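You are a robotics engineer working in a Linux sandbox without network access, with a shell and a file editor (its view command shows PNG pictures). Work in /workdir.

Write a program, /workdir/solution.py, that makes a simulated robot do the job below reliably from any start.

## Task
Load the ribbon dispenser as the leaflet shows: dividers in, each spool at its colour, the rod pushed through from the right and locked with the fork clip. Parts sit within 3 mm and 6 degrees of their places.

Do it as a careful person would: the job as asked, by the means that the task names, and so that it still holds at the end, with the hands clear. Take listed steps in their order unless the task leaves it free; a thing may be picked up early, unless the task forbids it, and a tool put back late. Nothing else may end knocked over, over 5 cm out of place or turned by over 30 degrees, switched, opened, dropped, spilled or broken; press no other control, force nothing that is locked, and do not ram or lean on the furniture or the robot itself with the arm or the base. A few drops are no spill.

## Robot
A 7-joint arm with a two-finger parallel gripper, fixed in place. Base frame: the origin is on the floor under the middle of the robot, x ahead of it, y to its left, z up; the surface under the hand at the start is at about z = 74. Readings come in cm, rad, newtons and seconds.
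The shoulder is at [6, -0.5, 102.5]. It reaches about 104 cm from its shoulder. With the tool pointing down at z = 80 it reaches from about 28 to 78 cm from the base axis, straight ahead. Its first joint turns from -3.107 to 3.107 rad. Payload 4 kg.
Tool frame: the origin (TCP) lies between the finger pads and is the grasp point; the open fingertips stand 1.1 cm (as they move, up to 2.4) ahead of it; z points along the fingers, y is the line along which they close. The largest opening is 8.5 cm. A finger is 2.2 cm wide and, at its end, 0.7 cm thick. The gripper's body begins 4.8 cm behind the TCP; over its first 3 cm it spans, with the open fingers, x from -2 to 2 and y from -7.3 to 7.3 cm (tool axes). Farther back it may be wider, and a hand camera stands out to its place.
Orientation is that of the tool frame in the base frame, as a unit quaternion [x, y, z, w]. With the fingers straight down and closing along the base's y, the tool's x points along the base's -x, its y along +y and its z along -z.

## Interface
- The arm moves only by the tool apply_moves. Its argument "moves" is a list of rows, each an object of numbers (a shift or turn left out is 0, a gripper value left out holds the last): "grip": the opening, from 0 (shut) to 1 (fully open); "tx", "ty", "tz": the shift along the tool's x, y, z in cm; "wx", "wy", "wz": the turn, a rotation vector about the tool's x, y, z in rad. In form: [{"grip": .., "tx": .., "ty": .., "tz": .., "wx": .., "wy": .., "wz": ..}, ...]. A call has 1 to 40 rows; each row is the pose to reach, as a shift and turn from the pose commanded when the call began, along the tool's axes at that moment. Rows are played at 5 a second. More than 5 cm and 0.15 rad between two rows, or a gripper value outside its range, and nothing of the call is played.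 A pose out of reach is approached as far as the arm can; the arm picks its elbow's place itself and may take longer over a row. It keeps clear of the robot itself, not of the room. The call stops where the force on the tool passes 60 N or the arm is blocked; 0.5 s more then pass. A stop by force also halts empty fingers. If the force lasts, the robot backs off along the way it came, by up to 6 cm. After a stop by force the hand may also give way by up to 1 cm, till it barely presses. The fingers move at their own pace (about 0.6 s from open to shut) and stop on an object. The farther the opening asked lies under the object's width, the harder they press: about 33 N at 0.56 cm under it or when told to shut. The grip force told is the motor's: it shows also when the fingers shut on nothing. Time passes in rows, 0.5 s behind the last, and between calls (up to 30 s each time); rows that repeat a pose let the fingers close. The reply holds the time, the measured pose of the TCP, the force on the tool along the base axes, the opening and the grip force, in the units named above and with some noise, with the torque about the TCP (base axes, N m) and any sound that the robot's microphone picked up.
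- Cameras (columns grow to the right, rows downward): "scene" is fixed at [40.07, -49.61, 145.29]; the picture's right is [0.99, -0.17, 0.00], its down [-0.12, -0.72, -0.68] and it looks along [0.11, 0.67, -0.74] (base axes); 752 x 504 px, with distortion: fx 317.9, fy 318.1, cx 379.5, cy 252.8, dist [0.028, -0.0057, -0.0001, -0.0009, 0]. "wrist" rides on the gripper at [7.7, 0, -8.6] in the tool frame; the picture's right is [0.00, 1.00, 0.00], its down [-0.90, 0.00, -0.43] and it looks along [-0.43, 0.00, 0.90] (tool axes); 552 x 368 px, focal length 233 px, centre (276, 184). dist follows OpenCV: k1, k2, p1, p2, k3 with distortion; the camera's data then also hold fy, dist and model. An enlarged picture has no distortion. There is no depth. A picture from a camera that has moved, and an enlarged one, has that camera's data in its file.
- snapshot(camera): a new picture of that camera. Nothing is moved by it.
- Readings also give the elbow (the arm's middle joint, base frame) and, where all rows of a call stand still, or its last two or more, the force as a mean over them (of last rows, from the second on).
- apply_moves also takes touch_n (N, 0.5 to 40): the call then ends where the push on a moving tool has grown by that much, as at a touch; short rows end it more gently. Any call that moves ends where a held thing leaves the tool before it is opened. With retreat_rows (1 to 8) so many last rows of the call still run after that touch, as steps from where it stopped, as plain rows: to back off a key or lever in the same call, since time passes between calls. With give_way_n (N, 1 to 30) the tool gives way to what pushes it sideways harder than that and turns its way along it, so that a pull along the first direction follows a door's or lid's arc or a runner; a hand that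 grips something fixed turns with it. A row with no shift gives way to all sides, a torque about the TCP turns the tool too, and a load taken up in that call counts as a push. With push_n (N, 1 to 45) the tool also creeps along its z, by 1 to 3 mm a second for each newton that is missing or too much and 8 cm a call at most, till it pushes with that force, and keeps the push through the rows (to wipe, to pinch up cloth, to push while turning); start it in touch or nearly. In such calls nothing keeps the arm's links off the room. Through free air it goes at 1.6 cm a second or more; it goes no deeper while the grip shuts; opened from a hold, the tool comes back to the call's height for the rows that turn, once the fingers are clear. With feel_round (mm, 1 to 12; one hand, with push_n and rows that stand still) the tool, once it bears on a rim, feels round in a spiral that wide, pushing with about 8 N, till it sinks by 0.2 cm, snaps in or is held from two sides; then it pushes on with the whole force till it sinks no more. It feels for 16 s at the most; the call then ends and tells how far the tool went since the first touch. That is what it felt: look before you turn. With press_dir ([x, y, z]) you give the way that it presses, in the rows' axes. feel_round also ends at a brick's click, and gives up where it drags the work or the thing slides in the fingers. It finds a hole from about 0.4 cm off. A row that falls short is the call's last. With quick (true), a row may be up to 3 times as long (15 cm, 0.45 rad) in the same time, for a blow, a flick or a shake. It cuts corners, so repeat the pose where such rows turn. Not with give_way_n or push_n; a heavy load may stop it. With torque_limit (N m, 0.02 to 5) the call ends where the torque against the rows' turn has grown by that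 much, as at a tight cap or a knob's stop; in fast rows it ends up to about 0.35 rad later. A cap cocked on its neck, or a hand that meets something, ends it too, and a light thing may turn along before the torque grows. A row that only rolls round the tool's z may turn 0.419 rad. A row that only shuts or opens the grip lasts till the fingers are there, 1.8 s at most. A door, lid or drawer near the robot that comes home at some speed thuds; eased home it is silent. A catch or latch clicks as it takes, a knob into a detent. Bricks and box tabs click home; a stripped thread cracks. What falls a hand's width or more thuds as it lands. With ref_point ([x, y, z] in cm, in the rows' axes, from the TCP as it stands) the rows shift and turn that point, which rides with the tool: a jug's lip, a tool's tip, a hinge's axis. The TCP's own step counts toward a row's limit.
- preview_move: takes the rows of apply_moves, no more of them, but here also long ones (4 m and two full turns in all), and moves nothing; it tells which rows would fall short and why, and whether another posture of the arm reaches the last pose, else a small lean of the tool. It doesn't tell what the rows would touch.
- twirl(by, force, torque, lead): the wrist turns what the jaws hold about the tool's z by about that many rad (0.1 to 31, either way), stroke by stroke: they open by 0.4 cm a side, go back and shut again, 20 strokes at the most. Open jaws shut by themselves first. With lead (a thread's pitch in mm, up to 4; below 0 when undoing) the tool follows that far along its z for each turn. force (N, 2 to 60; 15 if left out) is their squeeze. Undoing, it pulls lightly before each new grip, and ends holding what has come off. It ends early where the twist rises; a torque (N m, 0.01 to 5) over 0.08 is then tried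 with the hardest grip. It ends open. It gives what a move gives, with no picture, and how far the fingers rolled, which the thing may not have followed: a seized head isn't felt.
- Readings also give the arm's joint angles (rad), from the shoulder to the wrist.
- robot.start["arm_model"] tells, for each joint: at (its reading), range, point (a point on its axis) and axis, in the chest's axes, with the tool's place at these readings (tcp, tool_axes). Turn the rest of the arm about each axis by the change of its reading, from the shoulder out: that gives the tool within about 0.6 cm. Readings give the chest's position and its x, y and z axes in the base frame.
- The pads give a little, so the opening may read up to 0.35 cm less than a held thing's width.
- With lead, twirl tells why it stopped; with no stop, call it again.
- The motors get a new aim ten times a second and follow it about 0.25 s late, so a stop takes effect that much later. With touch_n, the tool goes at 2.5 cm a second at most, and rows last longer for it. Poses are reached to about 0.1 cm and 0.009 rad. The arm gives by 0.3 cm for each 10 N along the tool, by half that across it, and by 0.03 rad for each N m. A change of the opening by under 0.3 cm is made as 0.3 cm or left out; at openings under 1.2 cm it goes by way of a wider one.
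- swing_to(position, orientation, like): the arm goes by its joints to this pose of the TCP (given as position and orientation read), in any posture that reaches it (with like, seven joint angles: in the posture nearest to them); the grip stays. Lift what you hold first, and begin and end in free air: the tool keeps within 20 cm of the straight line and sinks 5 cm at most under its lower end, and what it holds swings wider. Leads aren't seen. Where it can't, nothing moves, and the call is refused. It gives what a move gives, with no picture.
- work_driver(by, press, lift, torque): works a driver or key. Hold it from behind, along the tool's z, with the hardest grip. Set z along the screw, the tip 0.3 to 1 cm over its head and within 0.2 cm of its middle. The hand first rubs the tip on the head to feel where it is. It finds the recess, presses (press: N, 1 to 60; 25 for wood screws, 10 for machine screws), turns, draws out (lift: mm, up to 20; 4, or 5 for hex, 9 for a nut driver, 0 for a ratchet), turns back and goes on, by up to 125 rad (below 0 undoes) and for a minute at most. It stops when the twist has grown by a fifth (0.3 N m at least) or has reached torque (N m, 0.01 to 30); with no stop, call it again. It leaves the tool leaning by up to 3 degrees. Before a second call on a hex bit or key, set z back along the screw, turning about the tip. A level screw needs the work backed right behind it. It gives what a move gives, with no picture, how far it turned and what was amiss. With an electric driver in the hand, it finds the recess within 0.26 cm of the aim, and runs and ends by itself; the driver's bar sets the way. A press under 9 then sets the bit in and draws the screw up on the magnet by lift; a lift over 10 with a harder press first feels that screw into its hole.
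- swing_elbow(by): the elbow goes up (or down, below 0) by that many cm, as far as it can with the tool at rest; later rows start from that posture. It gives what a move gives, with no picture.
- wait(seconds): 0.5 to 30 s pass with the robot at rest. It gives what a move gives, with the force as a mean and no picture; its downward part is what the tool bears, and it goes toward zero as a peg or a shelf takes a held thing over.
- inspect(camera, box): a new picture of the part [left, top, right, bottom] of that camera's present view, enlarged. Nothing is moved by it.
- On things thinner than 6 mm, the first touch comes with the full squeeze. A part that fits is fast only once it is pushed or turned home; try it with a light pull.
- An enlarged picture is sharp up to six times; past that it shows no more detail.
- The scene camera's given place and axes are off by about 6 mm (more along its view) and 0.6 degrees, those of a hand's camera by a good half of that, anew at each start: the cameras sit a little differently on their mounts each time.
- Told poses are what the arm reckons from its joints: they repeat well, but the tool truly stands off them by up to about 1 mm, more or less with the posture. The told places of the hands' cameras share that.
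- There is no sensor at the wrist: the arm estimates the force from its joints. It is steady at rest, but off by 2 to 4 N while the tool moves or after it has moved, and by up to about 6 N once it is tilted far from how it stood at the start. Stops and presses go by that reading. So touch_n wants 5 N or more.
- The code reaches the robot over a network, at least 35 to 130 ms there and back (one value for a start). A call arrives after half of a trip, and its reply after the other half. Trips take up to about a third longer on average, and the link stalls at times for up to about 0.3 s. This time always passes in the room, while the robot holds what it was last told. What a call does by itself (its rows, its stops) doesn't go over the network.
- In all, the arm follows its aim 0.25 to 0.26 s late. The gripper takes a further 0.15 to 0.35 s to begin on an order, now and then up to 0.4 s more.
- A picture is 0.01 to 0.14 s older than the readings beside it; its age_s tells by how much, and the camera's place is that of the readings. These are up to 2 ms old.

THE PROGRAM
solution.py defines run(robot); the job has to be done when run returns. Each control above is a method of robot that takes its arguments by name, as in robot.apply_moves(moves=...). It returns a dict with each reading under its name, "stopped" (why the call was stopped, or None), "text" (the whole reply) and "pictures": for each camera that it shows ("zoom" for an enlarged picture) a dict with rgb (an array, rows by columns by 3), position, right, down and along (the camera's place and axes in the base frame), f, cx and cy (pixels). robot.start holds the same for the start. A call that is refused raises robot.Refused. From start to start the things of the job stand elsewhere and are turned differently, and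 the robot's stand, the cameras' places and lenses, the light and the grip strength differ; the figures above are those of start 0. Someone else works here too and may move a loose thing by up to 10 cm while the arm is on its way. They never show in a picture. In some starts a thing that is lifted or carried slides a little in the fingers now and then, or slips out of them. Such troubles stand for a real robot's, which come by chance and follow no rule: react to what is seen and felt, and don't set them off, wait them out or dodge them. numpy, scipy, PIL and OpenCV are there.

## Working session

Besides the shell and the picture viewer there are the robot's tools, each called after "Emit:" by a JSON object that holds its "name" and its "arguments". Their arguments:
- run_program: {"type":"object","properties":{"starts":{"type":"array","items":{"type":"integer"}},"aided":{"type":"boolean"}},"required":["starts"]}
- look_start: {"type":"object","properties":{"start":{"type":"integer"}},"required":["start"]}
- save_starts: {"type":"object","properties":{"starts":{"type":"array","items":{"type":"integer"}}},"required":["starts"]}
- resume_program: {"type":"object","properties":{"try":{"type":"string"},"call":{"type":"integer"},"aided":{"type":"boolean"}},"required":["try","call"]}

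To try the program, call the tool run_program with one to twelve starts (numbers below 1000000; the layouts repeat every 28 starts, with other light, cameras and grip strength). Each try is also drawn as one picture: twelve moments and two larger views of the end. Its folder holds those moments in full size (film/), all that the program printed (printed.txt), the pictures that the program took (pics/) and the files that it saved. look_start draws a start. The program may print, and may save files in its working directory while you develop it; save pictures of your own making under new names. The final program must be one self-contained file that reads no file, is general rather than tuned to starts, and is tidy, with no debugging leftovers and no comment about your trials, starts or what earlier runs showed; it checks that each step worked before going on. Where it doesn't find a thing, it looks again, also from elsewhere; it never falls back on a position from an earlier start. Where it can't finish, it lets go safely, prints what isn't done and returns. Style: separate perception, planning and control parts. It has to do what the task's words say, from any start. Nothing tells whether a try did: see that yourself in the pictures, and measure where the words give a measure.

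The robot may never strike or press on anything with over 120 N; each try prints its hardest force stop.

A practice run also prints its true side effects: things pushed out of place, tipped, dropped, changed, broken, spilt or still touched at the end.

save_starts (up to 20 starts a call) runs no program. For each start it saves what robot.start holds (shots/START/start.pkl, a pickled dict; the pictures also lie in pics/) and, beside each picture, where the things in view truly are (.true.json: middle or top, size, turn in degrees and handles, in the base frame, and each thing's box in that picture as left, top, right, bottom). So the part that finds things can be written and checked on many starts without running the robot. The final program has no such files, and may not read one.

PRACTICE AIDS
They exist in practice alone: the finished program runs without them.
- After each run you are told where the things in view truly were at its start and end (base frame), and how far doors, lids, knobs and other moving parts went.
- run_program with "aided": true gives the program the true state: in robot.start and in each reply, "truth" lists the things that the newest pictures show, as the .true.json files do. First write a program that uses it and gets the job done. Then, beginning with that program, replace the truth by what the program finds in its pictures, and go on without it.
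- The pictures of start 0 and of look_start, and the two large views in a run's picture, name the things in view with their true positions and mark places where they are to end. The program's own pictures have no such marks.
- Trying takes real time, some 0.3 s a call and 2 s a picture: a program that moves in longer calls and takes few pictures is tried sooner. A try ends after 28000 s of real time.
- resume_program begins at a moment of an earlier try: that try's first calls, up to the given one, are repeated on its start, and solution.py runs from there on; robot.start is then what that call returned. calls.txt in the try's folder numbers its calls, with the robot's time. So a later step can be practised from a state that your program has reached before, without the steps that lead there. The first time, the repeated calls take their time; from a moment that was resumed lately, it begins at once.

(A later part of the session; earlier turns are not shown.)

```bash
cd /workdir && cat src/h_arm.py src/i_look.py src/j_job.py
```

```text
# --------------------------------------------------------------------------
# Control: the arm and its fingers
# --------------------------------------------------------------------------

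class Arm:
    """Moves the tool through poses of the base frame and keeps track of the commanded one."""

    def __init__(self, robot):
        self.robot = robot
        self.reading = robot.start
        self.aim = self.pose
        self.load = None  # points of the held part, in the tool's frame

    @property
    def pose(self):
        return pose(Rotation.from_quat(self.reading["orientation"]).as_matrix(), self.reading["position"])

    @property
    def width(self):
        return self.reading["width"]

    def _call(self, control, **arguments):
        try:
            self.reading = control(**arguments)
        except self.robot.Refused as refusal:
            raise Setback(f"the robot refused: {refusal}") from refusal

    def _rows(self, poses, step):
        rows, last = [], self.aim
        for T in poses:
            change = difference(inv(last) @ T)
            count = 1 + int(max(np.linalg.norm(change[:3]) / step, np.linalg.norm(change[3:]) / 0.145))
            if np.abs(change).max() > 1e-4:
                rows += [last @ nudge(change * k / count) for k in range(1, count + 1)]
            last = T
        return rows

    def glide(self, *poses, opening=None, step=4.5, touch=None):
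        """Go through the poses in straight lines. Returns "done", "touch" or "short"."""
        rows = self._rows(poses, step) + [poses[-1]]
        grip = {} if opening is None else {"grip": float(min(opening / OPEN, 1))}
        guard = {} if touch is None else {"touch_n": touch}
        for first in range(0, len(rows), 40):
            batch, start = rows[first:first + 40], self.aim
            moves = [dict(zip(("tx", "ty", "tz", "wx", "wy", "wz"), map(float, difference(inv(start) @ T))), **grip)
                     for T in batch]
            self._call(self.robot.apply_moves, moves=moves, **guard)
            stopped = self.reading["stopped"] or ""
            if "as much as was asked" in stopped:
                self.aim = self._reached([start] + batch, stopped)
                return "touch"
            if stopped or "out of reach" in self.reading["text"]:
                self.aim = self.pose
                if "left the tool" in stopped:
                    self.load = None
                    raise Setback("the part slipped out of the fingers")
                return "short"
            self.aim = batch[-1]
        return "done"

    def _reached(self, line, stopped):
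        """After a touch the commanded pose lies on the rows' line, as far along as the tool got."""
        row = int(re.search(r"row (\d+)", stopped).group(1))
        poses = [a @ nudge(difference(inv(a) @ b) * s)
                 for a, b in list(zip(line, line[1:]))[max(row - 5, 0):row] for s in np.linspace(0, 1, 21)]
        return min(poses, key=lambda T: np.linalg.norm((T - self.pose)[:3, 3]))

    def grip(self, opening):
        """Open or shut the fingers where the tool stands."""
        if opening > self.width:
            self.load = None
        self.glide(self.aim, opening=opening)

    def swing(self, goal):
        """Go by the joints to the upright-elbow posture of a pose."""
        angles, _ = posture(goal)
        if angles is None:
            raise Setback("a pose is out of reach")
        self._call(self.robot.swing_to, position=goal[:3, 3].tolist(), like=angles.tolist(),
                   orientation=Rotation.from_matrix(goal[:3, :3]).as_quat().tolist())
        arrived = np.linalg.norm((self.pose - goal)[:3, 3]) < 0.5
        self.aim = goal if arrived else self.pose

    def steer(self, goal):
        """The pose to command so that the tool, which friction holds a little off its aim, gets to the goal."""
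        return pose(goal[:3, :3] @ self.pose[:3, :3].T @ self.aim[:3, :3], goal[:3, 3] + (self.aim - self.pose)[:3, 3])

    def rise(self, floor):
        """Go straight up, gently at first, till the hand and its load are above the floor."""
        height = floor - lowest(self.aim, self.load)
        if height > 0.1:
            self.glide(raised(self.aim, min(height, 1)), raised(self.aim, height), step=1.5)

    def travel(self, goal, floor, opening=None):
        """Go over everything lower than the floor to a pose; under the floor, go by touch."""
        *over, _ = route(self.aim, goal, floor, self.load)
        if self.glide(*over, opening=opening) != "done":
            self.rise(floor + 9)
            self.swing(raised(goal, max(floor + 9 - lowest(goal, self.load), 0)))
            if self.glide(over[-1], opening=opening) != "done":
                raise Setback("the arm did not get there")
        self.aim = moved(self.aim, 0.3 * (self.pose - self.aim)[:3, 3])
        if over[-1][2, 3] > goal[2, 3] and self.glide(goal, touch=9) != "done":
            raise Setback("the hand met something on its way down")


# --------------------------------------------------------------------------
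# Control: looking about the bench
# --------------------------------------------------------------------------

class Camera:
    """The camera on the hand."""

    def __init__(self, robot, arm):
        self.robot, self.arm = robot, arm
        self.mount, self.gains, self.whole = CAMERA_MOUNT, None, None

    def _view(self, picture):
        if self.gains is None:
            self.gains = wood_gains(picture["rgb"])
        return View((picture["rgb"] * self.gains / 255).astype(np.float32), picture["f"],
                    (picture["cx"] - 0.5, picture["cy"] - 0.5), self.arm.pose, self.arm.width, self.mount)

    def snapshot(self):
        self.whole = self._view(self.robot.snapshot(camera="wrist")["pictures"]["wrist"])
        return self.whole

    def close_up(self, points):
        """The part of the camera's view that shows these points, enlarged."""
        whole = self.whole
        whole = View(whole.image, whole.focal, whole.centre, self.arm.pose, self.arm.width, self.mount)
        pixels = np.clip(whole.project(points), 0, whole.size)
        low, high = pixels.min(0), pixels.max(0)
        share = max(*(high - low) / whole.size, whole.pixels_per_cm(points.mean(0)) / FINEST_SCALE, 0.2)
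        if share > 0.9:
            return self.snapshot()
        half = share * whole.size / 2
        middle = np.clip((low + high) / 2, half, whole.size - half)
        zoom = self.robot.inspect(camera="wrist", box=np.r_[middle - half, middle + half].tolist())
        return self._view(zoom["pictures"]["zoom"])


class Lookout:
    """Takes the camera to where it sees best, and keeps the scene up to date."""

    def __init__(self, camera, arm, scene):
        self.camera, self.arm, self.scene = camera, arm, scene
        self.overlooks = cycle(overlooks())

    def look_from(self, tool, points):
        self.arm.travel(tool, self.scene.floor)
        return self.camera.close_up(points)

    def look_from_both_sides(self, points, distance):
        middle = points.mean(0)
        return [self.look_from(vantage(middle, distance, self.scene.floor, self.arm.load, aside=aside), points)
                for aside in (-7, 7)]

    def overlook(self):
        if self.camera.whole is None:
            self.arm.swing(next(self.overlooks))
        else:
            self.arm.travel(next(self.overlooks), self.scene.floor)
        return self.camera.snapshot()

    def take_stock(self):
        """Find everything anew, apart from the part in the hand and those in their seats."""
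        scene = self.scene
        for part in scene.parts:
            if not scene.is_home(part):
                part.pose = None
        views = [self.overlook(), self.overlook()]
        self.find_fixtures(views)
        for fixture in scene.fixtures:
            if fixture.pose is not None:
                self.look_over(fixture)
        if scene.dispenser.pose is None or scene.bay_colours is None:
            raise Setback("the dispenser was not found")
        for part in scene.missing():
            self.find_stray(part, views)
        scene.bare_spots = bare_table(views, scene.on_bench)

    def find_fixtures(self, views):
        scene = self.scene
        if scene.leaflet.pose is None:
            scene.leaflet.shape = find_backdrop(views)
            scene.leaflet.pose = None if scene.leaflet.shape is None else np.eye(4)
        placed = [] if scene.leaflet.pose is None else [(scene.leaflet.shape, scene.leaflet.pose)]
        for fixture in scene.fixtures:
            fit = find_fixture(fixture.shape, views, placed, scene.on_bench)
            if fit.edges > LEAST_EDGES:
                placed.append((fixture.shape, fit.pose))
                scene.move(fixture, facing_like(fit.pose, fixture.pose))
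            elif fixture is scene.dispenser:
                raise Setback("the dispenser was not found")
            else:
                fixture.pose = None

    def calibrate(self):
        """Measure where the camera sits on the hand, which way the dispenser faces, and its dots."""
        scene, dispenser, camera = self.scene, self.scene.dispenser, self.camera
        others, points = scene.placed(dispenser), surround(dispenser, 1.5)
        views = [self.look_from(tool, points) for tool in ring_of_vantages(dispenser.middle, scene.floor)]
        pads = camera.close_up(place(self.arm.pose, pads_shape(self.arm.width).point * 1.1))
        fits = [fit_shape(DISPENSER, dispenser.pose @ turn(EZ, a), views, ON_TABLE, others) for a in (0, 180)]
        rough = max(fits, key=lambda fit: dots_shown(views, fit.pose)).pose
        mount, T = calibrate_mount(camera.mount, rough, views, others, [pads])
        colours = bay_colours(views, T)
        if judge(DISPENSER, T, views, others).edges < 0.5 or colours is None:
            dispenser.pose = None
            raise Setback("the dispenser could not be measured")
        camera.mount, dispenser.pose, scene.bay_colours = mount, T, colours

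    def look_over(self, fixture):
        """Measure a fixture from close by, and find the missing parts that sit in it."""
        scene = self.scene
        if fixture is scene.dispenser and scene.bay_colours is None:
            return self.calibrate()
        views = self.look_from_both_sides(surround(fixture, 2.5), 22)
        for _ in range(2):
            fit = fit_shape(fixture.shape, fixture.pose, views, ON_TABLE, scene.placed(fixture))
            scene.move(fixture, fit.pose)
            for part in scene.missing():
                found = find_seated(part, scene.seats(fixture, part), views, scene.placed())
                if is_convincing(found):
                    part.pose = found.pose
        if fit.edges < LEAST_EDGES:
            if fixture is scene.dispenser:
                raise Setback("the dispenser is not where it was")
            fixture.pose = None

    def find_stray(self, part, overviews):
        scene = self.scene
        explained = [cover(view, scene.placed(), 0.2, part.tone) for view in overviews]
        spots = [point for point, _ in sightings(overviews, part.tone, explained, 0.5) if scene.on_bench(point)]
        for near in spots[:3]:
            reach = 2 * part.shape.radius if part.kind == "rod" else part.shape.radius + 3
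            views = self.look_from_both_sides(near + reach * np.r_[np.eye(3)[:2], -np.eye(3)[:2]], 19)
            for group in attitudes(part.kind):
                fit = find_loose(part.shape, part.tone, group, views, near, scene.placed())
                if is_convincing(fit) and abs(clearance(part.shape, fit.pose, scene.placed())) < 0.5:
                    part.pose = fit.pose
                    return

    def measure(self, part, views, slack):
        """Take a part's pose from new views, the last of which has to show it well."""
        others = self.scene.placed(part)
        fit = fit_shape(part.shape, part.pose, views, slack, others)
        if not is_convincing(fit) or judge(part.shape, fit.pose, views[-1:], others).tones < 0.5:
            part.pose = None
            raise Setback(f"the {part.name} is not where it should be")
        part.pose = fit.pose

    def glance(self, part, like, point):
        """A picture of a part from above and a little aside, with the hand turned like this."""
        return self.look_from(vantage(point, 17, self.scene.floor, like=like, aside=5), surround(part, 1.5))

    def check(self, part, fixture, tool):
        """Look at a part that the hand has just left at this tool pose, and at what it sits in."""
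        views, T = [self.glance(part, tool, place(tool, (0, 0, 2)))], part.pose
        if fixture is not None:
            part.pose = self.measure_fixture(fixture, views, []) @ T
        self.measure(part, views, SLACK_IN_SEAT[part.kind] if fixture is self.scene.dispenser else slack_of(part, 0.4, 5))

    def measure_held(self, part, held, views, hiders=()):
        """Where a part sits in the tool's frame; the pads leave it free only in their plane."""
        tool = views[-1].tool
        pivot = tool @ shift(z=finger_reach(self.arm.width) - 0.8)
        fit = fit_shape(part.shape, tool @ held, views, SLACK_IN_HAND[part.kind], hiders, pivot)
        if not is_convincing(fit):
            raise Setback(f"the {part.name} does not sit in the fingers as it should")
        return inv(tool) @ fit.pose

    def measure_fixture(self, fixture, views, hiders):
        """Take a fixture's pose from new views. Returns how it has changed."""
        fit = fit_shape(fixture.shape, fixture.pose, views, NEAR_BY, self.scene.placed(fixture) + hiders)
        if fit.edges < LEAST_EDGES:
            raise Setback(f"the {fixture.name} is not where it was")
        return self.scene.move(fixture, fit.pose)


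# --------------------------------------------------------------------------
# Control: the job
# --------------------------------------------------------------------------

ATTEMPTS = 30
FEEL = 7  # N, the lightest touch that the arm tells from its own friction


class Loader:
    """Takes one part after the other to its seat in the dispenser."""

    def __init__(self, robot):
        self.arm, self.scene = Arm(robot), Scene()
        self.camera = Camera(robot, self.arm)
        self.lookout = Lookout(self.camera, self.arm, self.scene)
        self.grasp, self.misses, self.pressed = None, 0, False

    def work(self):
        self.check_hand()
        self.lookout.take_stock()
        scene = self.scene
        while not scene.is_done():
            if scene.in_hand is not None:
                self.put(scene.in_hand)
            elif due_parts(scene) == [scene.clip] and clip_entered(scene) and not self.pressed:
                self.press_clip()
            else:
                self.pick(*plan_next(scene))

    def finish(self):
        """Set down what the hand still holds, and take the hand clear of the bench."""
        self.check_hand()
        part = self.scene.in_hand
        if part is not None:
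            self.misses = np.inf
            self.put(part)
        self.arm.glide(raised(self.arm.aim, max(self.scene.floor + 10 - lowest(self.arm.aim), 0)))

    def check_hand(self):
        """Notice a part that has left the fingers, and open them if they are empty."""
        if self.scene.in_hand is not None and self.arm.width < self.grasp.width - 0.3:
            self.scene.in_hand = None
        if self.scene.in_hand is None:
            self.arm.load = None
            self.arm.rise(self.scene.floor)
            self.arm.grip(OPEN)

    # Taking a part

    def pick(self, part, plan):
        arm, scene, grasp = self.arm, self.scene, plan.grasp
        views = [self.lookout.glance(part, plan.pick, place(plan.pick, (0, 0, 2)))]
        tool = inv(part.pose) @ plan.pick
        self.lookout.measure(part, views, slack_of(part, 0.8, 8))
        arm.travel(raised(part.pose @ tool, 4.5), scene.floor, grasp.opening)
        views.append(self.camera.close_up(surround(part, 1.5)))
        self.lookout.measure(part, views, slack_of(part, 0.3, 4))
        tool, entered = part.pose @ tool, rod_entered(scene) if part is scene.rod else None
        arm.glide(arm.steer(tool), touch=FEEL)
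        if (arm.pose - tool)[2, 3] > 0.4:
            raise Setback(f"the fingers met something over the {part.name}")
        arm.grip(0)
        if abs(arm.width - grasp.width) > 0.3:
            arm.grip(grasp.opening)
            raise Setback(f"the fingers missed the {part.name}")
        part.pose, scene.in_hand, self.misses, self.pressed = None, part, 0, False
        self.hold(inv(grasp.tool), grasp)
        if entered is not None:
            self.draw_rod_out(entered)
        arm.rise(scene.floor)
        self.look_at_held()

    def hold(self, held, grasp):
        self.grasp = replace(grasp, tool=inv(held))
        self.arm.load = place(held, self.scene.in_hand.shape.corners)

    def look_at_held(self, *more_views):
        part, held = self.scene.in_hand, inv(self.grasp.tool)
        view = self.camera.close_up(surround(replace(part, pose=self.arm.pose @ held), 1.5))
        self.hold(self.lookout.measure_held(part, held, [*more_views, view]), self.grasp)
        return view

    # Putting a part in its place

    def put(self, part):
        arm, scene = self.arm, self.scene
        target = plan_put(scene, part, self.grasp, self.misses < 3)
        self.misses += 1
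        arm.travel(moved(target.pose, target.way * target.standoff) @ self.grasp.tool, scene.floor)
        seat = self.line_up(part, target)
        if not target.is_final:
            seated = self.lower(seat, target.standoff)
        elif part is scene.rod:
            seated = self.push_rod(seat)
        elif part is scene.clip:
            seated = self.slide_clip(seat)
        else:
            seated = self.lower(seat, {"divider": SIDE_TOP - FLOOR_Z + 0.6, "spool": 5.6}[part.kind])
        if seated:
            self.let_go(part, target, seat)
        else:
            arm.glide(arm.steer(moved(seat, target.way * target.standoff) @ self.grasp.tool))

    def line_up(self, part, target):
        """Measure the held part and its fixture in the same pictures. Returns the part's seat."""
        if target.fixture is None:
            self.look_at_held()
            return target.pose
        wide = self.camera.close_up(surround(target.fixture, 1.0))
        close = self.look_at_held(wide)
        held = (part.shape, self.arm.pose @ inv(self.grasp.tool))
        return self.lookout.measure_fixture(target.fixture, [wide, close], [held]) @ target.pose

    def slide_in(self, goal, way, start, tolerance, sideways):
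        """Go along a way to the goal; where the part catches, lift it off and try a little aside."""
        arm = self.arm
        arm.glide(arm.steer(moved(goal, way * start)), touch=FEEL)
        end, left = arm.steer(moved(goal, -0.4 * way)), np.inf
        offsets, offset = iter(sideways), np.zeros(3)
        while offset is not None:
            arm.glide(moved(end, offset), step=0.4, touch=FEEL)
            before, left = left, (arm.pose - goal)[:3, 3] @ way
            if left < tolerance:
                return True
            if left > before - 0.15:
                back, offset = moved(arm.aim, 0.4 * way), next(offsets, None)
                if offset is not None:
                    arm.glide(back, moved(end, offset + way * ((back - end)[:3, 3] @ way)))
        return False

    def lower(self, seat, start):
        across, along = seat[:3, 0], seat[:3, 1]
        sideways = [along * y for y in (0.15, -0.15, 0.3, -0.3)] + [across * x for x in (0.3, -0.3)]
        return self.slide_in(seat @ self.grasp.tool, EZ, start, 0.8, sideways)

    def push_rod(self, seat):
        across = self.scene.dispenser.pose[:3, 0]
        sideways = [0.2 * EZ, -0.2 * EZ, 0.2 * across, -0.2 * across]
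        return self.slide_in(seat @ self.grasp.tool, -seat[:3, 1], ROD_LENGTH + 0.5, 0.25, sideways)

    def draw_rod_out(self, entered):
        rod = self.arm.pose @ inv(self.grasp.tool)
        level = min((self.scene.rod_seat(ROD_LENGTH - entered) @ turned for turned in symmetries("rod")),
                    key=lambda T: angle_between(T[:3, 2], rod[:3, 2]))
        self.arm.glide(level @ self.grasp.tool, level @ shift(y=-entered - 1) @ self.grasp.tool, step=1.0)

    def slide_clip(self, seat):
        """Lay the prongs against the end wall, then slide them down it into the guide."""
        arm, outward = self.arm, self.scene.dispenser.pose[:3, 1]
        goal = seat @ self.grasp.tool
        over_guide = raised(goal, GUIDE_TOP - FLOOR_Z + 0.7)
        arm.glide(arm.steer(moved(raised(over_guide, 2), 0.5 * outward)), touch=FEEL)
        arm.glide(arm.steer(moved(over_guide, 0.5 * outward)), touch=FEEL)
        arm.glide(arm.steer(moved(over_guide, -0.2 * outward)), step=0.15, touch=5)
        arm.glide(raised(arm.aim, (goal - arm.pose)[2, 3] - 0.9), step=0.3, touch=12)
        return (arm.pose - goal)[2, 3] < GUIDE_TOP - FLOOR_Z - 0.5

    def let_go(self, part, target, seat):
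        """Open the fingers, take them off, and see that the part has stayed."""
        arm, scene = self.arm, self.scene
        tool, scene.in_hand = arm.pose, None
        left = (tool @ inv(self.grasp.tool) - seat)[:3, 3] @ target.way
        part.pose = moved(seat, target.way * (max(left, 0) if part.kind in ("rod", "clip") else 0))
        arm.grip(release_opening(self.grasp))
        arm.rise(scene.floor)
        self.lookout.check(part, target.fixture, tool)
        if target.is_final and not scene.is_home(part) and not (part is scene.clip and clip_entered(scene)):
            raise Setback(f"the {part.name} is not in its seat")

    def press_clip(self):
        """Push the clip home with the fingertips on its head."""
        arm, clip = self.arm, self.scene.clip
        tool, self.pressed = plan_press(self.scene), True
        arm.travel(raised(tool, 1.0), self.scene.floor, 0)
        arm.glide(arm.steer(tool), step=0.3, touch=FEEL)
        arm.glide(raised(arm.aim, -clip_entered(self.scene) - 3), step=0.3, touch=35)
        clip.pose = raised(clip.pose, (arm.pose - tool)[2, 3])
        arm.rise(self.scene.floor)
        self.lookout.check(clip, self.scene.dispenser, tool)


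def run(robot):
    loader = Loader(robot)
    for _ in range(ATTEMPTS):
        try:
            loader.work()
            break
        except Setback as setback:
            print(f"Looking again: {setback}.")
    try:
        loader.finish()
    except Setback as setback:
        print(f"While leaving the bench: {setback}.")
    left = [part.name for part in loader.scene.parts if not loader.scene.is_home(part)]
    print("Not in place: " + ", ".join(left) + "." if left else "The dispenser is loaded and locked.")
```

```bash
cd /workdir && cat mk.py dev/off.py dev/sub.py; ls dev runs; cat dev/shim.py 2>/dev/null
```

```text
"""mk.py [final] | [extra files...] [resume=try:stateindex]"""
import sys,glob,pickle,numpy as np
s=''.join(open(f).read() for f in sorted(glob.glob('/workdir/src/*.py')))
a=sys.argv[1:]
if a!=['final']:
    s+=open('/workdir/dev/shim.py').read()
    for x in a:
        if x.startswith('resume='):
            t,c=x[7:].split(':'); S=[k for k in pickle.load(open(f'/workdir/runs/{t}/dev.pkl','rb'))['states'] if k['call']==int(c)][-1]
            def plain(v): return v.tolist() if isinstance(v,(np.ndarray,np.generic)) else [plain(u) for u in v] if isinstance(v,list) else {k:plain(u) for k,u in v.items()} if isinstance(v,dict) else v
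            S['bare']=S['bare'].tobytes(); s+='\n_RESUME=%r\n'%pickle.dumps(plain(S),3).hex()
        else: s+='\n'+open(x).read()
open('/workdir/solution.py','w').write(s)
compile(s,'solution.py','exec')
"""offline helpers"""
import glob,json,sys,time,pickle,os
sys.path.insert(0,'/workdir')
exec(''.join(open(f).read() for f in sorted(glob.glob('/workdir/src/*.py'))))
from PIL import Image
np.set_printoptions(precision=2,suppress=True,linewidth=160)
def load(png,width=8.5,gains=None,mount=CAMERA_MOUNT,tool=None):
    j=json.load(open(png[:-4]+'.json')); rgb=np.array(Image.open(png).convert('RGB'))
    cam=pose(Rotation.from_matrix(np.c_[j['right'],j['down'],j['along']]).as_matrix(),j['position'])
    if gains is None: gains=wood_gains(rgb)
    v=View((rgb*gains/255).astype(np.float32),j['f'],(j['cx']-.5,j['cy']-.5),cam@inv(CAMERA_MOUNT) if tool is None else tool,width,mount); v.gains=gains
    return v
def overlay(view,items,scale=1,hiders=()):
    im=cv2.resize(np.clip(view.image*255,0,255).astype(np.uint8),None,fx=scale,fy=scale,interpolation=cv2.INTER_CUBIC)
    cols=[(0,255,0),(255,0,255),(0,255,255),(255,255,0),(255,0,0)]
    for k,(s,T) in enumerate(items):
        t=Trace(view,s,T,[h for h in list(hiders)+list(items) if h[1] is not T],2000)
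        for p in (t.pixels+.5)*scale-.5: cv2.circle(im,(int(p[0]*8),int(p[1]*8)),7,cols[k%5],-1,cv2.LINE_AA,3)
    return im
def sheet(ims,cols,out='/workdir/pics/m1.png'):
    h=max(i.shape[0] for i in ims); w=max(i.shape[1] for i in ims); rows=(len(ims)+cols-1)//cols
    S=np.zeros((rows*h,cols*w,3),np.uint8)
    for k,i in enumerate(ims): S[k//cols*h:k//cols*h+i.shape[0],k%cols*w:k%cols*w+i.shape[1]]=i
    Image.fromarray(S).save(out)
def show6(T): d=difference(T); return np.r_[d[:3],np.degrees(d[3:])]
def tone_picture(v):
    pal=dict(wood=(120,90,40),white=(255,255,255),grey=(110,130,150),black=(0,0,0),red=(255,0,0),orange=(255,140,0),yellow=(255,255,0),green=(0,200,0),blue=(0,0,255),pink=(255,130,220))
    L=np.stack([v.tone(t)*(1.05 if t=='black' else 1) for t in pal]+[np.full(v.image.shape[:2],0.4)]); return np.array(list(pal.values())+[(0,255,255)],np.uint8)[L.argmax(0)]
SH=dict(dispenser=DISPENSER,divider=DIVIDER,rod=ROD,clip=CLIP,rack=RACK,spool_rest=SPOOL_REST,rod_rest=ROD_REST,**SPOOLS)
class Run:
    def __init__(s,name):
        s.dir=glob.glob(f'/workdir/runs/{name}*')[0]; s.d=pickle.load(open(s.dir+'/dev.pkl','rb'))
        s.files=[f for f in sorted(glob.glob(s.dir+'/pics/*.png'),key=lambda f:int(os.path.basename(f).split('_')[0])) if not os.path.basename(f).startswith('000_')]
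        s.files=s.files[-len(s.d['views']):] if len(s.files)>len(s.d['views']) else s.files
    def view(s,k,mount=None):
        m=s.d['views'][k]; return load(s.files[k],m['width'],m['gains'],m['mount'] if mount is None else mount,m['tool'])
    def fit(s,n):
        f=dict(s.d['fits'][n]); f['shape']=SH[f['shape']]; f['hiders']=[(SH[a],T) for a,T in f['hiders'] if a in SH]; f['vs']=[s.view(k) for k in f['views']]; return f
    def show(s,n,scale=1,both=False):
        f=s.fit(n); return [overlay(v,[(f['shape'],f['pose'])]+([(f['shape'],f['T'])] if both else []),scale,f['hiders']) for v in f['vs']]
    def refit(s,n,slack=None):
        f=s.fit(n); return fit_shape(f['shape'],f['T'],f['vs'],f['slack'] if slack is None else slack,f['hiders'],f['frame'])
def scene_of(S):
    sc=Scene()
    for t,p in zip(sc.fixtures+[sc.leaflet]+sc.parts,S['poses']): t.pose=p
    if S['leaf'] is not None: sc.leaflet.shape=Shape([Solid(S['leaf'][:4],S['leaf'][4:],'print')],step=2.0)
    sc.bay_colours=S['colours']; sc.bare_spots=S['bare'].astype(float)
    if S['in_hand'] is not None: sc.in_hand=sc.parts[S['in_hand']]
    return sc
def state(R,call): return [s for s in R.d['states'] if s['call']==call][-1]
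def sub(f,a,b,n=1):
    f='/workdir/src/'+f; s=open(f).read(); assert a in s,(f,a); open(f,'w').write(s.replace(a,b,n))
def between(f,a,b,new):
    f='/workdir/src/'+f; s=open(f).read(); i=s.index(a); j=s.index(b,i+1) if b else len(s); open(f,'w').write(s[:i]+new+s[j:])
dev:
P1.npy
an5.py
ba.py
ba2.py
dims.py
dims2.py
dims3.py
dims4.py
dims5.py
dims6.py
e2.py
e3.py
e4.py
explib.py
hand.py
kin.py
meas.py
off.py
p1.py
p2.py
p3.py
p4.py
p5.py
p6.py
q.py
shim.py
sub.py
t1.py
t2.py
t3.py
t4.py
t5.py
x1.py
x2.py
x3.py
x4.py
x5.py
x6.py
xlib.py

runs:
003_start1
004_start1
005_start1
006_start1
007_start0
007_start1
007_start12
008_start1
009_start1
010_start1
011_start1
012_start2
012_start3
012_start4
012_start5
012_start6
012_start7
012_start8
012_start9
013_start1
014_start1
015_start0
015_start2
015_start5
015_start7


# ---------------- dev shim (not part of the solution) ----------------
import pickle as _pk, time as _tm, traceback as _tb
_LOG=open('log.txt','w'); _VIEWS=[]; _STATE=[]; _L=[None]; _N=[0]
def _log(*a): print(*a,file=_LOG,flush=True)
def _s6(T):
    if T is None: return 'None'
    d=difference(T); return '[%.2f %.2f %.2f | %.1f %.1f %.1f]'%(*d[:3],*np.degrees(d[3:]))
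def _name(shape):
    for k,v in list(globals().items())+list(SPOOLS.items()):
        if v is shape and k[0]!='_': return k.lower()
    return '?'
_ov=Camera._view
def _view(self,p):
    v=_ov(self,p); v.k=len(_VIEWS); _VIEWS.append(dict(tool=v.tool,width=v.width,mount=self.mount,gains=self.gains,call=_N[0])); return v
Camera._view=_view
_of=fit_shape; _FITS=[]
def fit_shape(shape,T,views,slack,hiders=(),frame=None):
    f=_of(shape,T,views,slack,hiders,frame); import sys; who=sys._getframe(1).f_code.co_name
    if who=='<listcomp>': who=sys._getframe(2).f_code.co_name
    ks=[getattr(v,'k',-1) for v in views]
    _FITS.append(dict(who=who,shape=_name(shape),T=T,views=ks,slack=slack,hiders=[(_name(s),U) for s,U in hiders],frame=frame,pose=f.pose,q=(f.edges,f.tones,f.seen)))
    if who not in('find_fixture','find_loose','find_seated'):
        F=T@shift(*shape.middle) if frame is None else frame
        _log('   fit#%d'%(len(_FITS)-1),who,_name(shape),ks,'d',_s6(inv(F)@f.pose@inv(T)@F),'e%.2f t%.2f s%.2f'%(f.edges,f.tones,f.seen))
    return f
def _wrapfit(n):
    o=globals()[n]
    def w(*a,**k):
        f=o(*a,**k)
        if f.pose is not None: _log('  ',n,getattr(a[0],'name',None) or _name(a[0]),'#%d'%(len(_FITS)-1),_s6(f.pose),'e%.2f t%.2f s%.2f'%(f.edges,f.tones,f.seen))
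        return f
    globals()[n]=w
for _n in('find_fixture','find_loose','find_seated'): _wrapfit(_n)
def _snap(tag):
    L=_L[0]; sc=L.scene
    _STATE.append(dict(tag=tag,call=_N[0],poses=[t.pose for t in sc.fixtures+[sc.leaflet]+sc.parts],leaf=None if sc.leaflet.shape is None else sc.leaflet.shape.corners,
        colours=sc.bay_colours,in_hand=None if sc.in_hand is None else sc.parts.index(sc.in_hand),bare=sc.bare_spots.astype(np.int8),mount=L.camera.mount,gains=L.camera.gains,aim=L.arm.aim,
        grasp=None if L.grasp is None else dict(L.grasp.__dict__)))
def _wrap(cls,n,show=lambda *a:'',snap=False):
    o=getattr(cls,n)
    def w(self,*a,**k):
        if snap: _snap(n)
        _log('%s @%d t%.0f'%(n,_N[0],_L[0].arm.reading['time']),show(*a))
        try: return o(self,*a,**k)
        except Setback as e:
            if not hasattr(e,'told'): e.told=1; _log('SETBACK @%d'%_N[0],e)
            raise
    setattr(cls,n,w)
_wrap(Loader,'work'); _wrap(Loader,'finish',snap=True)
_wrap(Loader,'pick',lambda p,pl:'%s w%.1f o%.1f c%.1f tool %s lean %.0f final %s'%(p.name,pl.grasp.width,pl.grasp.opening,pl.grasp.cost,_s6(pl.pick@inv(HAND_DOWN))[:18],angle_between(pl.pick[:3,2],-EZ),pl.target.is_final),True)
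_wrap(Loader,'put',lambda p:p.name,True); _wrap(Loader,'let_go',lambda p,t,seat:'lean %.0f left %s'%(angle_between(_L[0].arm.pose[:3,2],-EZ),_s6(inv(seat)@_L[0].arm.pose@inv(_L[0].grasp.tool))))
_og=Arm.glide
def _glide(self,*p,**k):
    r=_og(self,*p,**k)
    if r!='done': _log('   glide @%d'%_N[0],r,'off',np.round((self.pose-p[-1])[:3,3],2),'F',self.reading['force'],'' if r=='touch' else self.reading['text'][-260:].replace('\n',' '))
    return r
Arm.glide=_glide
class _R:
    def __init__(s,r): s._r=r; s.start=r.start; s.Refused=r.Refused
    def __getattr__(s,n):
        f=getattr(s._r,n)
        def w(**k):
            _N[0]+=1; o=f(**k)
            for l in o['text'].split('\n'):
                if any(x in l for x in('sound','heard','click','thud')): _log('   SOUND @%d'%_N[0],l[:100])
            if n=='swing_to': _log('   swing @%d'%_N[0])
            return o
        return w
_oi=Loader.__init__
def _init(self,robot):
    _oi(self,robot); _L[0]=self
    if globals().get('_RESUME'): _restore(self,_pk.loads(bytes.fromhex(_RESUME)),robot)
Loader.__init__=_init
def _restore(L,S,robot):
    sc=L.scene; A=lambda v:None if v is None else np.array(v)
    for t,p in zip(sc.fixtures+[sc.leaflet]+sc.parts,S['poses']): t.pose=A(p)
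    if S['leaf'] is not None: sc.leaflet.shape=Shape([Solid(S['leaf'][:4],S['leaf'][4:],'print')],step=2.0)
    sc.bay_colours=S['colours']; sc.bare_spots=np.frombuffer(S['bare'],np.int8).reshape(-1,3).astype(float); L.camera.mount=A(S['mount']); L.camera.gains=A(S['gains']); L.arm.aim=A(S['aim'])
    _N[0]=S['call']; L.camera.snapshot()
    if S['in_hand'] is not None:
        sc.in_hand=sc.parts[S['in_hand']]; g=dict(S['grasp']); g['tool']=A(g['tool']); L.hold(inv(g['tool']),Grasp(**g))
    once=[1]; ots=L.lookout.take_stock; och=L.check_hand
    def ts():
        if once: once.pop()
        else: ots()
    L.lookout.take_stock=ts
_orun=run
def run(robot):
    import builtins,collections
    said=collections.Counter(); globals()['print']=lambda *a,**k: builtins.print(*a,**k) if k else said.update([' '.join(map(str,a)).replace('Looking again: the ','')])
    try: _orun(_R(robot))
    except Exception: builtins.print(_tb.format_exc()[-700:]); _log(_tb.format_exc())
    finally:
        builtins.print(' | '.join(k+('x%d'%n if n>1 else '') for k,n in said.items()))
        _log('cpu %.0f calls %d pics %d'%(_tm.process_time(),_N[0],len(_VIEWS)))
        _pk.dump(dict(views=_VIEWS,fits=_FITS,states=_STATE),open('dev.pkl','wb'))

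ATTEMPTS=12
```

View /workdir/pics/m1.png

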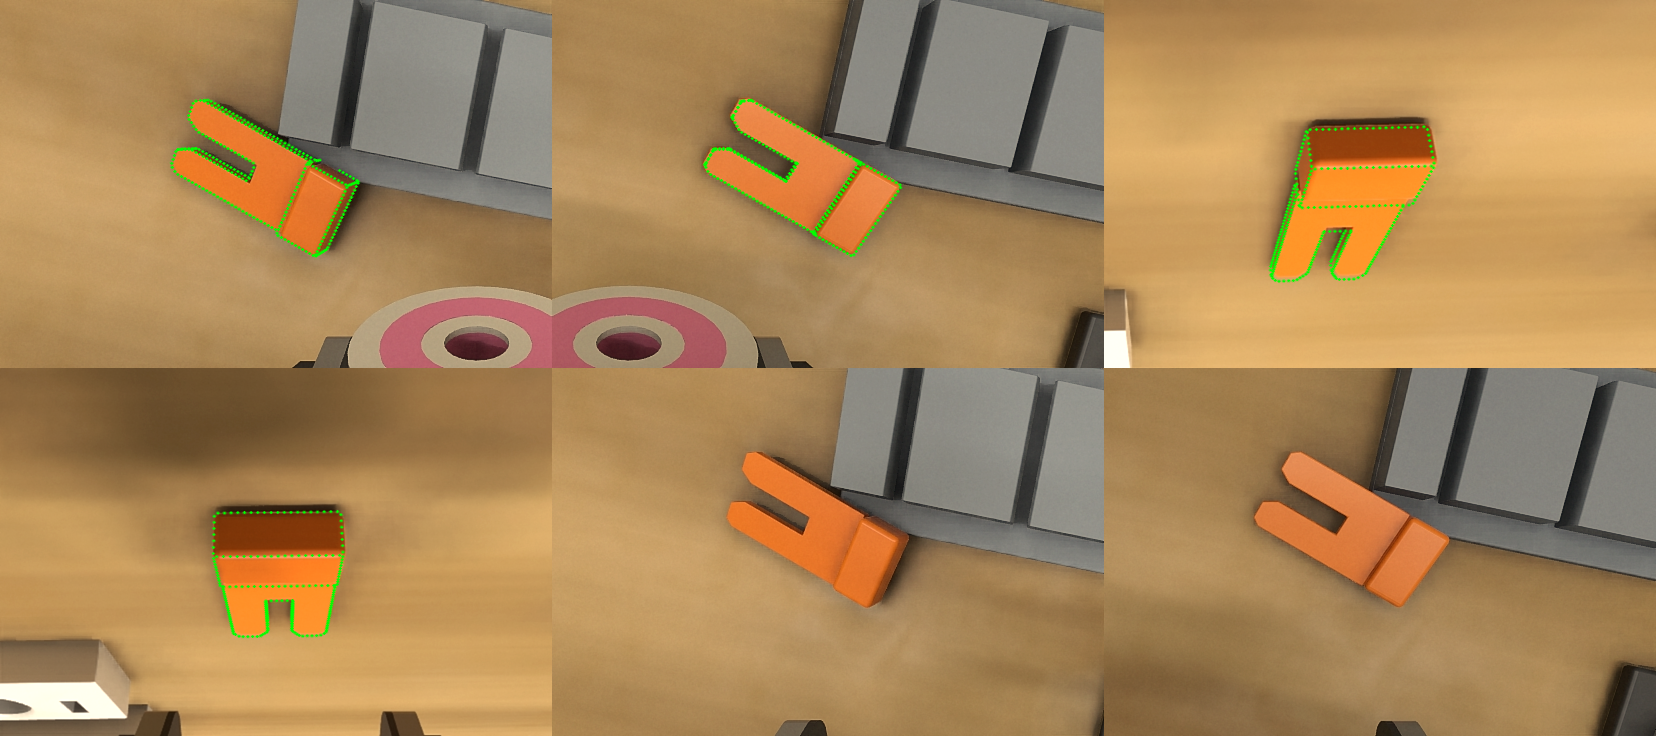

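```bash
cd /workdir && cat runs/015_start5/log.txt | tail -90
```

```text
   find_fixture rack #933 [73.07 2.08 73.94 | 0.0 0.0 1.6] e0.66 t0.93 s0.80
   find_fixture spool_rest #937 [47.94 9.94 74.00 | 0.0 0.0 16.1] e0.58 t0.96 s1.00
   find_fixture rod_rest #941 [46.80 -16.58 73.99 | 0.0 0.0 37.9] e0.64 t0.94 s1.00
   fit#942 look_over dispenser [372, 373] d [-0.09 0.01 -0.05 | 0.0 0.0 0.1] e0.77 t0.81 s0.47
   fit#943 look_over dispenser [372, 373] d [-0.00 -0.00 -0.01 | 0.0 0.0 -0.0] e0.77 t0.83 s0.48
   fit#944 look_over rack [374, 375] d [0.09 -0.03 -0.11 | 0.0 0.0 0.0] e0.67 t0.96 s1.00
   fit#945 look_over rack [374, 375] d [0.00 -0.00 -0.02 | 0.0 0.0 -0.0] e0.67 t0.96 s1.00
   fit#946 look_over spool_rest [376, 377] d [-0.07 0.18 -0.06 | 0.0 0.0 -0.0] e0.59 t0.98 s1.00
   fit#947 look_over spool_rest [376, 377] d [-0.00 -0.01 -0.03 | 0.0 0.0 0.0] e0.61 t0.99 s1.00
   fit#948 look_over rod_rest [378, 379] d [-0.13 0.08 -0.08 | 0.0 0.0 0.0] e0.56 t0.97 s0.99
   fit#949 look_over rod_rest [378, 379] d [0.01 0.01 -0.06 | 0.0 0.0 -0.0] e0.60 t0.97 s0.99
   find_loose clip #956 [68.12 12.39 74.46 | 83.5 -21.5 -4.0] e0.72 t1.00 s1.00
SETBACK @863 the clip cannot be reached
work @863 t1180 
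   find_fixture dispenser #960 [61.62 -8.80 73.98 | 0.0 0.0 0.5] e0.72 t0.49 s1.00
   find_fixture rack #964 [73.09 2.02 73.91 | 0.0 0.0 1.6] e0.65 t0.94 s0.78
   find_fixture spool_rest #968 [48.10 9.81 73.98 | 0.0 0.0 16.0] e0.62 t0.95 s1.00
   find_fixture rod_rest #972 [46.82 -16.65 73.96 | 0.0 0.0 37.8] e0.68 t0.93 s1.00
   fit#973 look_over dispenser [384, 385] d [-0.03 0.10 -0.04 | 0.0 0.0 -0.1] e0.79 t0.83 s0.47
   fit#974 look_over dispenser [384, 385] d [-0.00 -0.02 -0.01 | 0.0 0.0 0.0] e0.79 t0.83 s0.48
   fit#975 look_over rack [386, 387] d [0.09 -0.12 -0.04 | 0.0 0.0 0.0] e0.65 t0.96 s1.00
   fit#976 look_over rack [386, 387] d [-0.00 0.00 -0.00 | 0.0 0.0 -0.0] e0.65 t0.96 s1.00
   fit#977 look_over spool_rest [388, 389] d [-0.20 -0.13 -0.06 | 0.0 0.0 0.0] e0.57 t0.98 s1.00
   fit#978 look_over spool_rest [388, 389] d [-0.00 0.04 -0.05 | 0.0 0.0 -0.0] e0.59 t0.98 s1.00
   fit#979 look_over rod_rest [390, 391] d [-0.08 0.13 -0.08 | 0.0 0.0 0.0] e0.59 t0.97 s0.99
   fit#980 look_over rod_rest [390, 391] d [-0.01 0.00 -0.06 | 0.0 0.0 0.1] e0.61 t0.97 s0.99
   find_loose clip #987 [68.12 12.40 74.61 | 83.1 -21.6 -3.8] e0.75 t0.99 s1.00
SETBACK @888 the clip cannot be reached
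work @888 t1213 
   find_fixture dispenser #991 [61.52 -8.70 73.98 | 0.0 0.0 0.5] e0.67 t0.50 s1.00
   find_fixture rack #995 [72.97 2.12 73.99 | 0.0 0.0 1.2] e0.66 t0.96 s0.56
   find_fixture spool_rest #999 [47.93 9.93 73.96 | 0.0 0.0 16.2] e0.56 t0.96 s1.00
   find_fixture rod_rest #1003 [45.83 -15.64 73.99 | 0.0 0.0 39.2] e0.57 t0.93 s0.75
   fit#1004 look_over dispenser [396, 397] d [0.05 -0.04 -0.06 | 0.0 0.0 -0.1] e0.79 t0.82 s0.47
   fit#1005 look_over dispenser [396, 397] d [-0.00 0.00 -0.01 | 0.0 0.0 0.0] e0.78 t0.82 s0.48
   fit#1006 look_over rack [398, 399] d [-0.03 -0.01 -0.19 | 0.0 0.0 0.5] e0.67 t0.95 s1.00
   fit#1007 look_over rack [398, 399] d [-0.01 0.00 -0.02 | 0.0 0.0 -0.0] e0.68 t0.95 s1.00
   fit#1008 look_over spool_rest [400, 401] d [-0.08 -0.21 -0.06 | 0.0 0.0 -0.0] e0.58 t0.98 s1.00
   fit#1009 look_over spool_rest [400, 401] d [0.00 0.08 -0.06 | 0.0 0.0 -0.0] e0.62 t0.99 s1.00
   fit#1010 look_over rod_rest [402, 403] d [0.05 -0.03 -0.05 | 0.0 0.0 -0.6] e0.41 t0.91 s1.00
   fit#1011 look_over rod_rest [402, 403] d [0.00 0.00 -0.05 | 0.0 0.0 -0.2] e0.42 t0.92 s1.00
   find_loose clip #1018 [68.12 12.37 74.62 | 83.0 -21.8 -3.6] e0.73 t0.99 s1.00
SETBACK @913 the clip cannot be reached
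work @913 t1245 
   find_fixture dispenser #1022 [61.61 -8.78 73.98 | 0.0 0.0 0.4] e0.72 t0.48 s1.00
   find_fixture rack #1026 [73.04 2.07 73.90 | 0.0 0.0 1.7] e0.64 t0.92 s0.79
   find_fixture spool_rest #1030 [47.93 9.91 74.00 | 0.0 0.0 16.1] e0.58 t0.96 s1.00
   find_fixture rod_rest #1034 [46.76 -16.64 73.98 | 0.0 0.0 37.8] e0.64 t0.93 s1.00
   fit#1035 look_over dispenser [408, 409] d [-0.04 0.06 -0.01 | 0.0 0.0 0.1] e0.79 t0.82 s0.48
   fit#1036 look_over dispenser [408, 409] d [-0.00 -0.01 -0.00 | 0.0 0.0 -0.0] e0.79 t0.83 s0.48
   fit#1037 look_over rack [410, 411] d [0.03 -0.06 -0.09 | 0.0 0.0 -0.0] e0.66 t0.94 s1.00
   fit#1038 look_over rack [410, 411] d [-0.00 0.00 -0.01 | 0.0 0.0 -0.1] e0.66 t0.94 s1.00
   fit#1039 look_over spool_rest [412, 413] d [-0.06 0.03 -0.08 | 0.0 0.0 0.0] e0.58 t0.98 s1.00
   fit#1040 look_over spool_rest [412, 413] d [-0.00 0.09 -0.08 | 0.0 0.0 -0.0] e0.65 t0.99 s1.00
   fit#1041 look_over rod_rest [414, 415] d [-0.05 0.03 -0.07 | 0.0 0.0 0.1] e0.52 t0.96 s0.99
   fit#1042 look_over rod_rest [414, 415] d [-0.01 -0.00 -0.05 | 0.0 0.0 0.0] e0.54 t0.97 s0.99
   find_loose clip #1049 [68.11 12.35 74.65 | 82.5 -21.6 -3.7] e0.73 t0.99 s1.00
SETBACK @938 the clip cannot be reached
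work @938 t1277 
   find_fixture dispenser #1053 [61.61 -8.79 73.98 | 0.0 0.0 0.4] e0.71 t0.48 s1.00
   find_fixture rack #1057 [73.06 2.03 73.91 | 0.0 0.0 1.7] e0.66 t0.93 s0.79
   find_fixture spool_rest #1061 [48.09 9.81 73.98 | 0.0 0.0 16.1] e0.61 t0.95 s1.00
   find_fixture rod_rest #1065 [46.81 -16.64 73.96 | 0.0 0.0 37.9] e0.69 t0.93 s1.00
   fit#1066 look_over dispenser [420, 421] d [-0.04 0.06 -0.05 | 0.0 0.0 -0.1] e0.80 t0.83 s0.47
   fit#1067 look_over dispenser [420, 421] d [-0.00 -0.01 -0.01 | 0.0 0.0 -0.0] e0.79 t0.83 s0.48
   fit#1068 look_over rack [422, 423] d [0.03 -0.13 -0.09 | 0.0 0.0 -0.1] e0.67 t0.95 s1.00
   fit#1069 look_over rack [422, 423] d [0.01 0.00 -0.02 | 0.0 0.0 -0.0] e0.67 t0.95 s1.00
   fit#1070 look_over spool_rest [424, 425] d [-0.18 0.29 -0.07 | 0.0 0.0 -0.0] e0.62 t0.98 s1.00
   fit#1071 look_over spool_rest [424, 425] d [-0.00 -0.03 -0.06 | 0.0 0.0 0.0] e0.65 t0.99 s1.00
   fit#1072 look_over rod_rest [426, 427] d [-0.12 0.08 -0.08 | 0.0 0.0 -0.1] e0.59 t0.97 s0.99
   fit#1073 look_over rod_rest [426, 427] d [-0.01 0.00 -0.06 | 0.0 0.0 0.1] e0.62 t0.97 s0.99
   find_loose clip #1080 [68.10 12.40 74.60 | 83.1 -21.7 -3.5] e0.74 t0.99 s1.00
SETBACK @963 the clip cannot be reached
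work @963 t1310 
   find_fixture dispenser #1084 [61.59 -8.71 74.01 | 0.0 0.0 0.5] e0.70 t0.47 s1.00
   find_fixture rack #1088 [73.01 2.09 73.99 | 0.0 0.0 1.6] e0.68 t0.94 s0.56
   find_fixture spool_rest #1092 [48.03 9.94 73.98 | 0.0 0.0 16.1] e0.59 t0.96 s1.00
   find_fixture rod_rest #1096 [45.97 -15.60 73.99 | 0.0 0.0 39.0] e0.57 t0.92 s0.76
   fit#1097 look_over dispenser [432, 433] d [-0.05 -0.01 -0.08 | 0.0 0.0 -0.1] e0.79 t0.81 s0.47
   fit#1098 look_over dispenser [432, 433] d [0.00 -0.01 -0.01 | 0.0 0.0 -0.0] e0.78 t0.82 s0.48
   fit#1099 look_over rack [434, 435] d [0.01 -0.05 -0.16 | 0.0 0.0 0.1] e0.66 t0.95 s1.00
   fit#1100 look_over rack [434, 435] d [-0.01 0.00 -0.02 | 0.0 0.0 0.0] e0.67 t0.95 s1.00
   fit#1101 look_over spool_rest [436, 437] d [-0.16 0.17 -0.10 | 0.0 0.0 -0.1] e0.61 t0.99 s1.00
   fit#1102 look_over spool_rest [436, 437] d [0.00 -0.06 -0.08 | 0.0 0.0 0.0] e0.66 t0.99 s1.00
   fit#1103 look_over rod_rest [438, 439] d [-0.08 0.03 -0.06 | 0.0 0.0 -0.4] e0.40 t0.92 s1.00
   fit#1104 look_over rod_rest [438, 439] d [0.01 0.00 -0.05 | 0.0 0.0 -0.2] e0.42 t0.92 s1.00
   find_loose clip #1111 [68.07 12.42 74.65 | 83.3 -21.7 -3.5] e0.76 t0.99 s1.00
SETBACK @988 the clip cannot be reached
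finish @988 t1343 
cpu 241 calls 990 pics 442
```

```bash
cd /workdir && grep -h -B4 "met something over" runs/01[35]_*/log.txt | cut -c1-170; grep -n "clip" all.txt | head -30 | cut -c1-200
```

```text
pick @328 t495 clip w2.9 o4.4 c0.0 tool [52.53 -17.43 76.2 lean 42 final True
   fit#218 measure clip [114] d [0.01 -0.03 -0.08 | 2.1 0.2 0.9] e0.68 t1.00 s1.00
   fit#219 measure clip [114, 115] d [0.07 -0.06 -0.02 | 2.8 -0.8 -0.6] e0.60 t0.99 s1.00
   glide @334 touch off [ 0.15 -0.    0.41] F [-0.8, -1.2, 1.1] 
SETBACK @334 the fingers met something over the clip
--
pick @506 t719 clip w2.9 o4.0 c3.0 tool [68.44 15.26 76.81 lean 21 final False
   fit#521 measure clip [212] d [0.04 0.00 -0.07 | -3.0 -0.1 6.2] e0.82 t1.00 s1.00
   fit#522 measure clip [212, 213] d [0.01 -0.16 0.02 | -0.7 -0.2 -1.1] e0.69 t1.00 s0.97
   glide @512 touch off [0.04 0.   0.56] F [-1.7, 0.4, 1.5] 
SETBACK @512 the fingers met something over the clip
12:     orange fork clip [64.7, 13.1, 74.5] [1.2, 3.0, 6.4] -145.0 85 [73.6, 75.3]
26:     orange fork clip [67.7, 13.4, 74.5] [1.2, 3.0, 6.4] 175.0 85 [73.6, 75.3]
40:     orange fork clip [69.7, 13.4, 74.5] [1.2, 3.0, 6.4] 0.0 85 [73.6, 75.3]
54:     orange fork clip [67.4, 17.8, 74.5] [1.2, 3.0, 6.4] 167.0 85 [73.6, 75.3]
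70:     orange fork clip [65.5, -0.8, 74.5] [1.2, 3.0, 6.4] 115.0 85 [73.6, 75.3]
84:     orange fork clip [68.6, 13.9, 74.8] [1.2, 3.0, 6.4] -36.0 85 [73.6, 76.0]
100:     orange fork clip [56.7, 19.2, 74.5] [1.2, 3.0, 6.4] -87.0 85 [73.6, 75.3]
115:     orange fork clip [65.3, 15.3, 74.5] [1.2, 3.0, 6.4] -24.0 85 [73.6, 75.3]
130:     orange fork clip [62.6, 19.1, 74.5] [1.2, 3.0, 6.4] -85.0 85 [73.6, 75.3]
145:     orange fork clip [67.3, 17.6, 74.5] [1.2, 3.0, 6.4] -89.0 85 [73.6, 75.3]
159:     orange fork clip [65.2, 14.9, 74.5] [1.2, 3.0, 6.4] -8.0 85 [73.6, 75.3]
174:     orange fork clip [62.0, 6.5, 74.5] [1.2, 3.0, 6.4] -112.0 85 [73.6, 75.3]
190:     orange fork clip [69.2, 10.2, 74.5] [1.2, 3.0, 6.4] -62.0 85 [73.6, 75.3]
205:     orange fork clip [72.4, 27.7, 74.5] [1.2, 3.0, 6.4] -155.0 85 [73.6, 75.3]
222:     orange fork clip [69.6, 10.3, 74.5] [1.2, 3.0, 6.4] -159.0 85 [73.6, 75.3]
236:     orange fork clip [57.7, 20.3, 74.5] [1.2, 3.0, 6.4] -23.0 85 [73.6, 75.3]
252:     orange fork clip [57.4, 16.1, 74.5] [1.2, 3.0, 6.4] 48.0 85 [73.6, 75.3]
269:     orange fork clip [62.7, 34.5, 74.5] [1.2, 3.0, 6.4] -121.0 85 [73.6, 75.3]
286:     orange fork clip [55.4, 41.8, 74.5] [1.2, 3.0, 6.4] 58.0 85 [73.6, 75.3]
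300:     orange fork clip [68.0, 20.3, 74.5] [1.2, 3.0, 6.4] 170.0 85 [73.6, 75.3]
315:     orange fork clip [72.8, 4.3, 74.7] [1.2, 3.0, 6.4] -104.0 92 [74.0, 75.4]
330:     orange fork clip [64.1, 9.0, 74.5] [1.2, 3.0, 6.4] 153.0 85 [73.6, 75.3]
347:     orange fork clip [63.0, 3.3, 74.5] [1.2, 3.0, 6.4] 156.0 85 [73.6, 75.3]
364:     orange fork clip [63.1, 35.5, 74.5] [1.2, 3.0, 6.4] -27.0 85 [73.6, 75.3]
379:     orange fork clip [64.3, 17.0, 74.5] [1.2, 3.0, 6.4] 7.0 85 [73.6, 75.3]
394:     orange fork clip [69.1, 36.0, 74.5] [1.2, 3.0, 6.4] -102.0 85 [73.6, 75.3]
410:     orange fork clip [72.8, 21.6, 75.4] [1.2, 3.0, 6.4] -30.0 105 [74.0, 76.8]
426:     orange fork clip [72.7, 15.8, 74.7] [1.2, 3.0, 6.4] -3.0 85 [73.6, 75.9]
```

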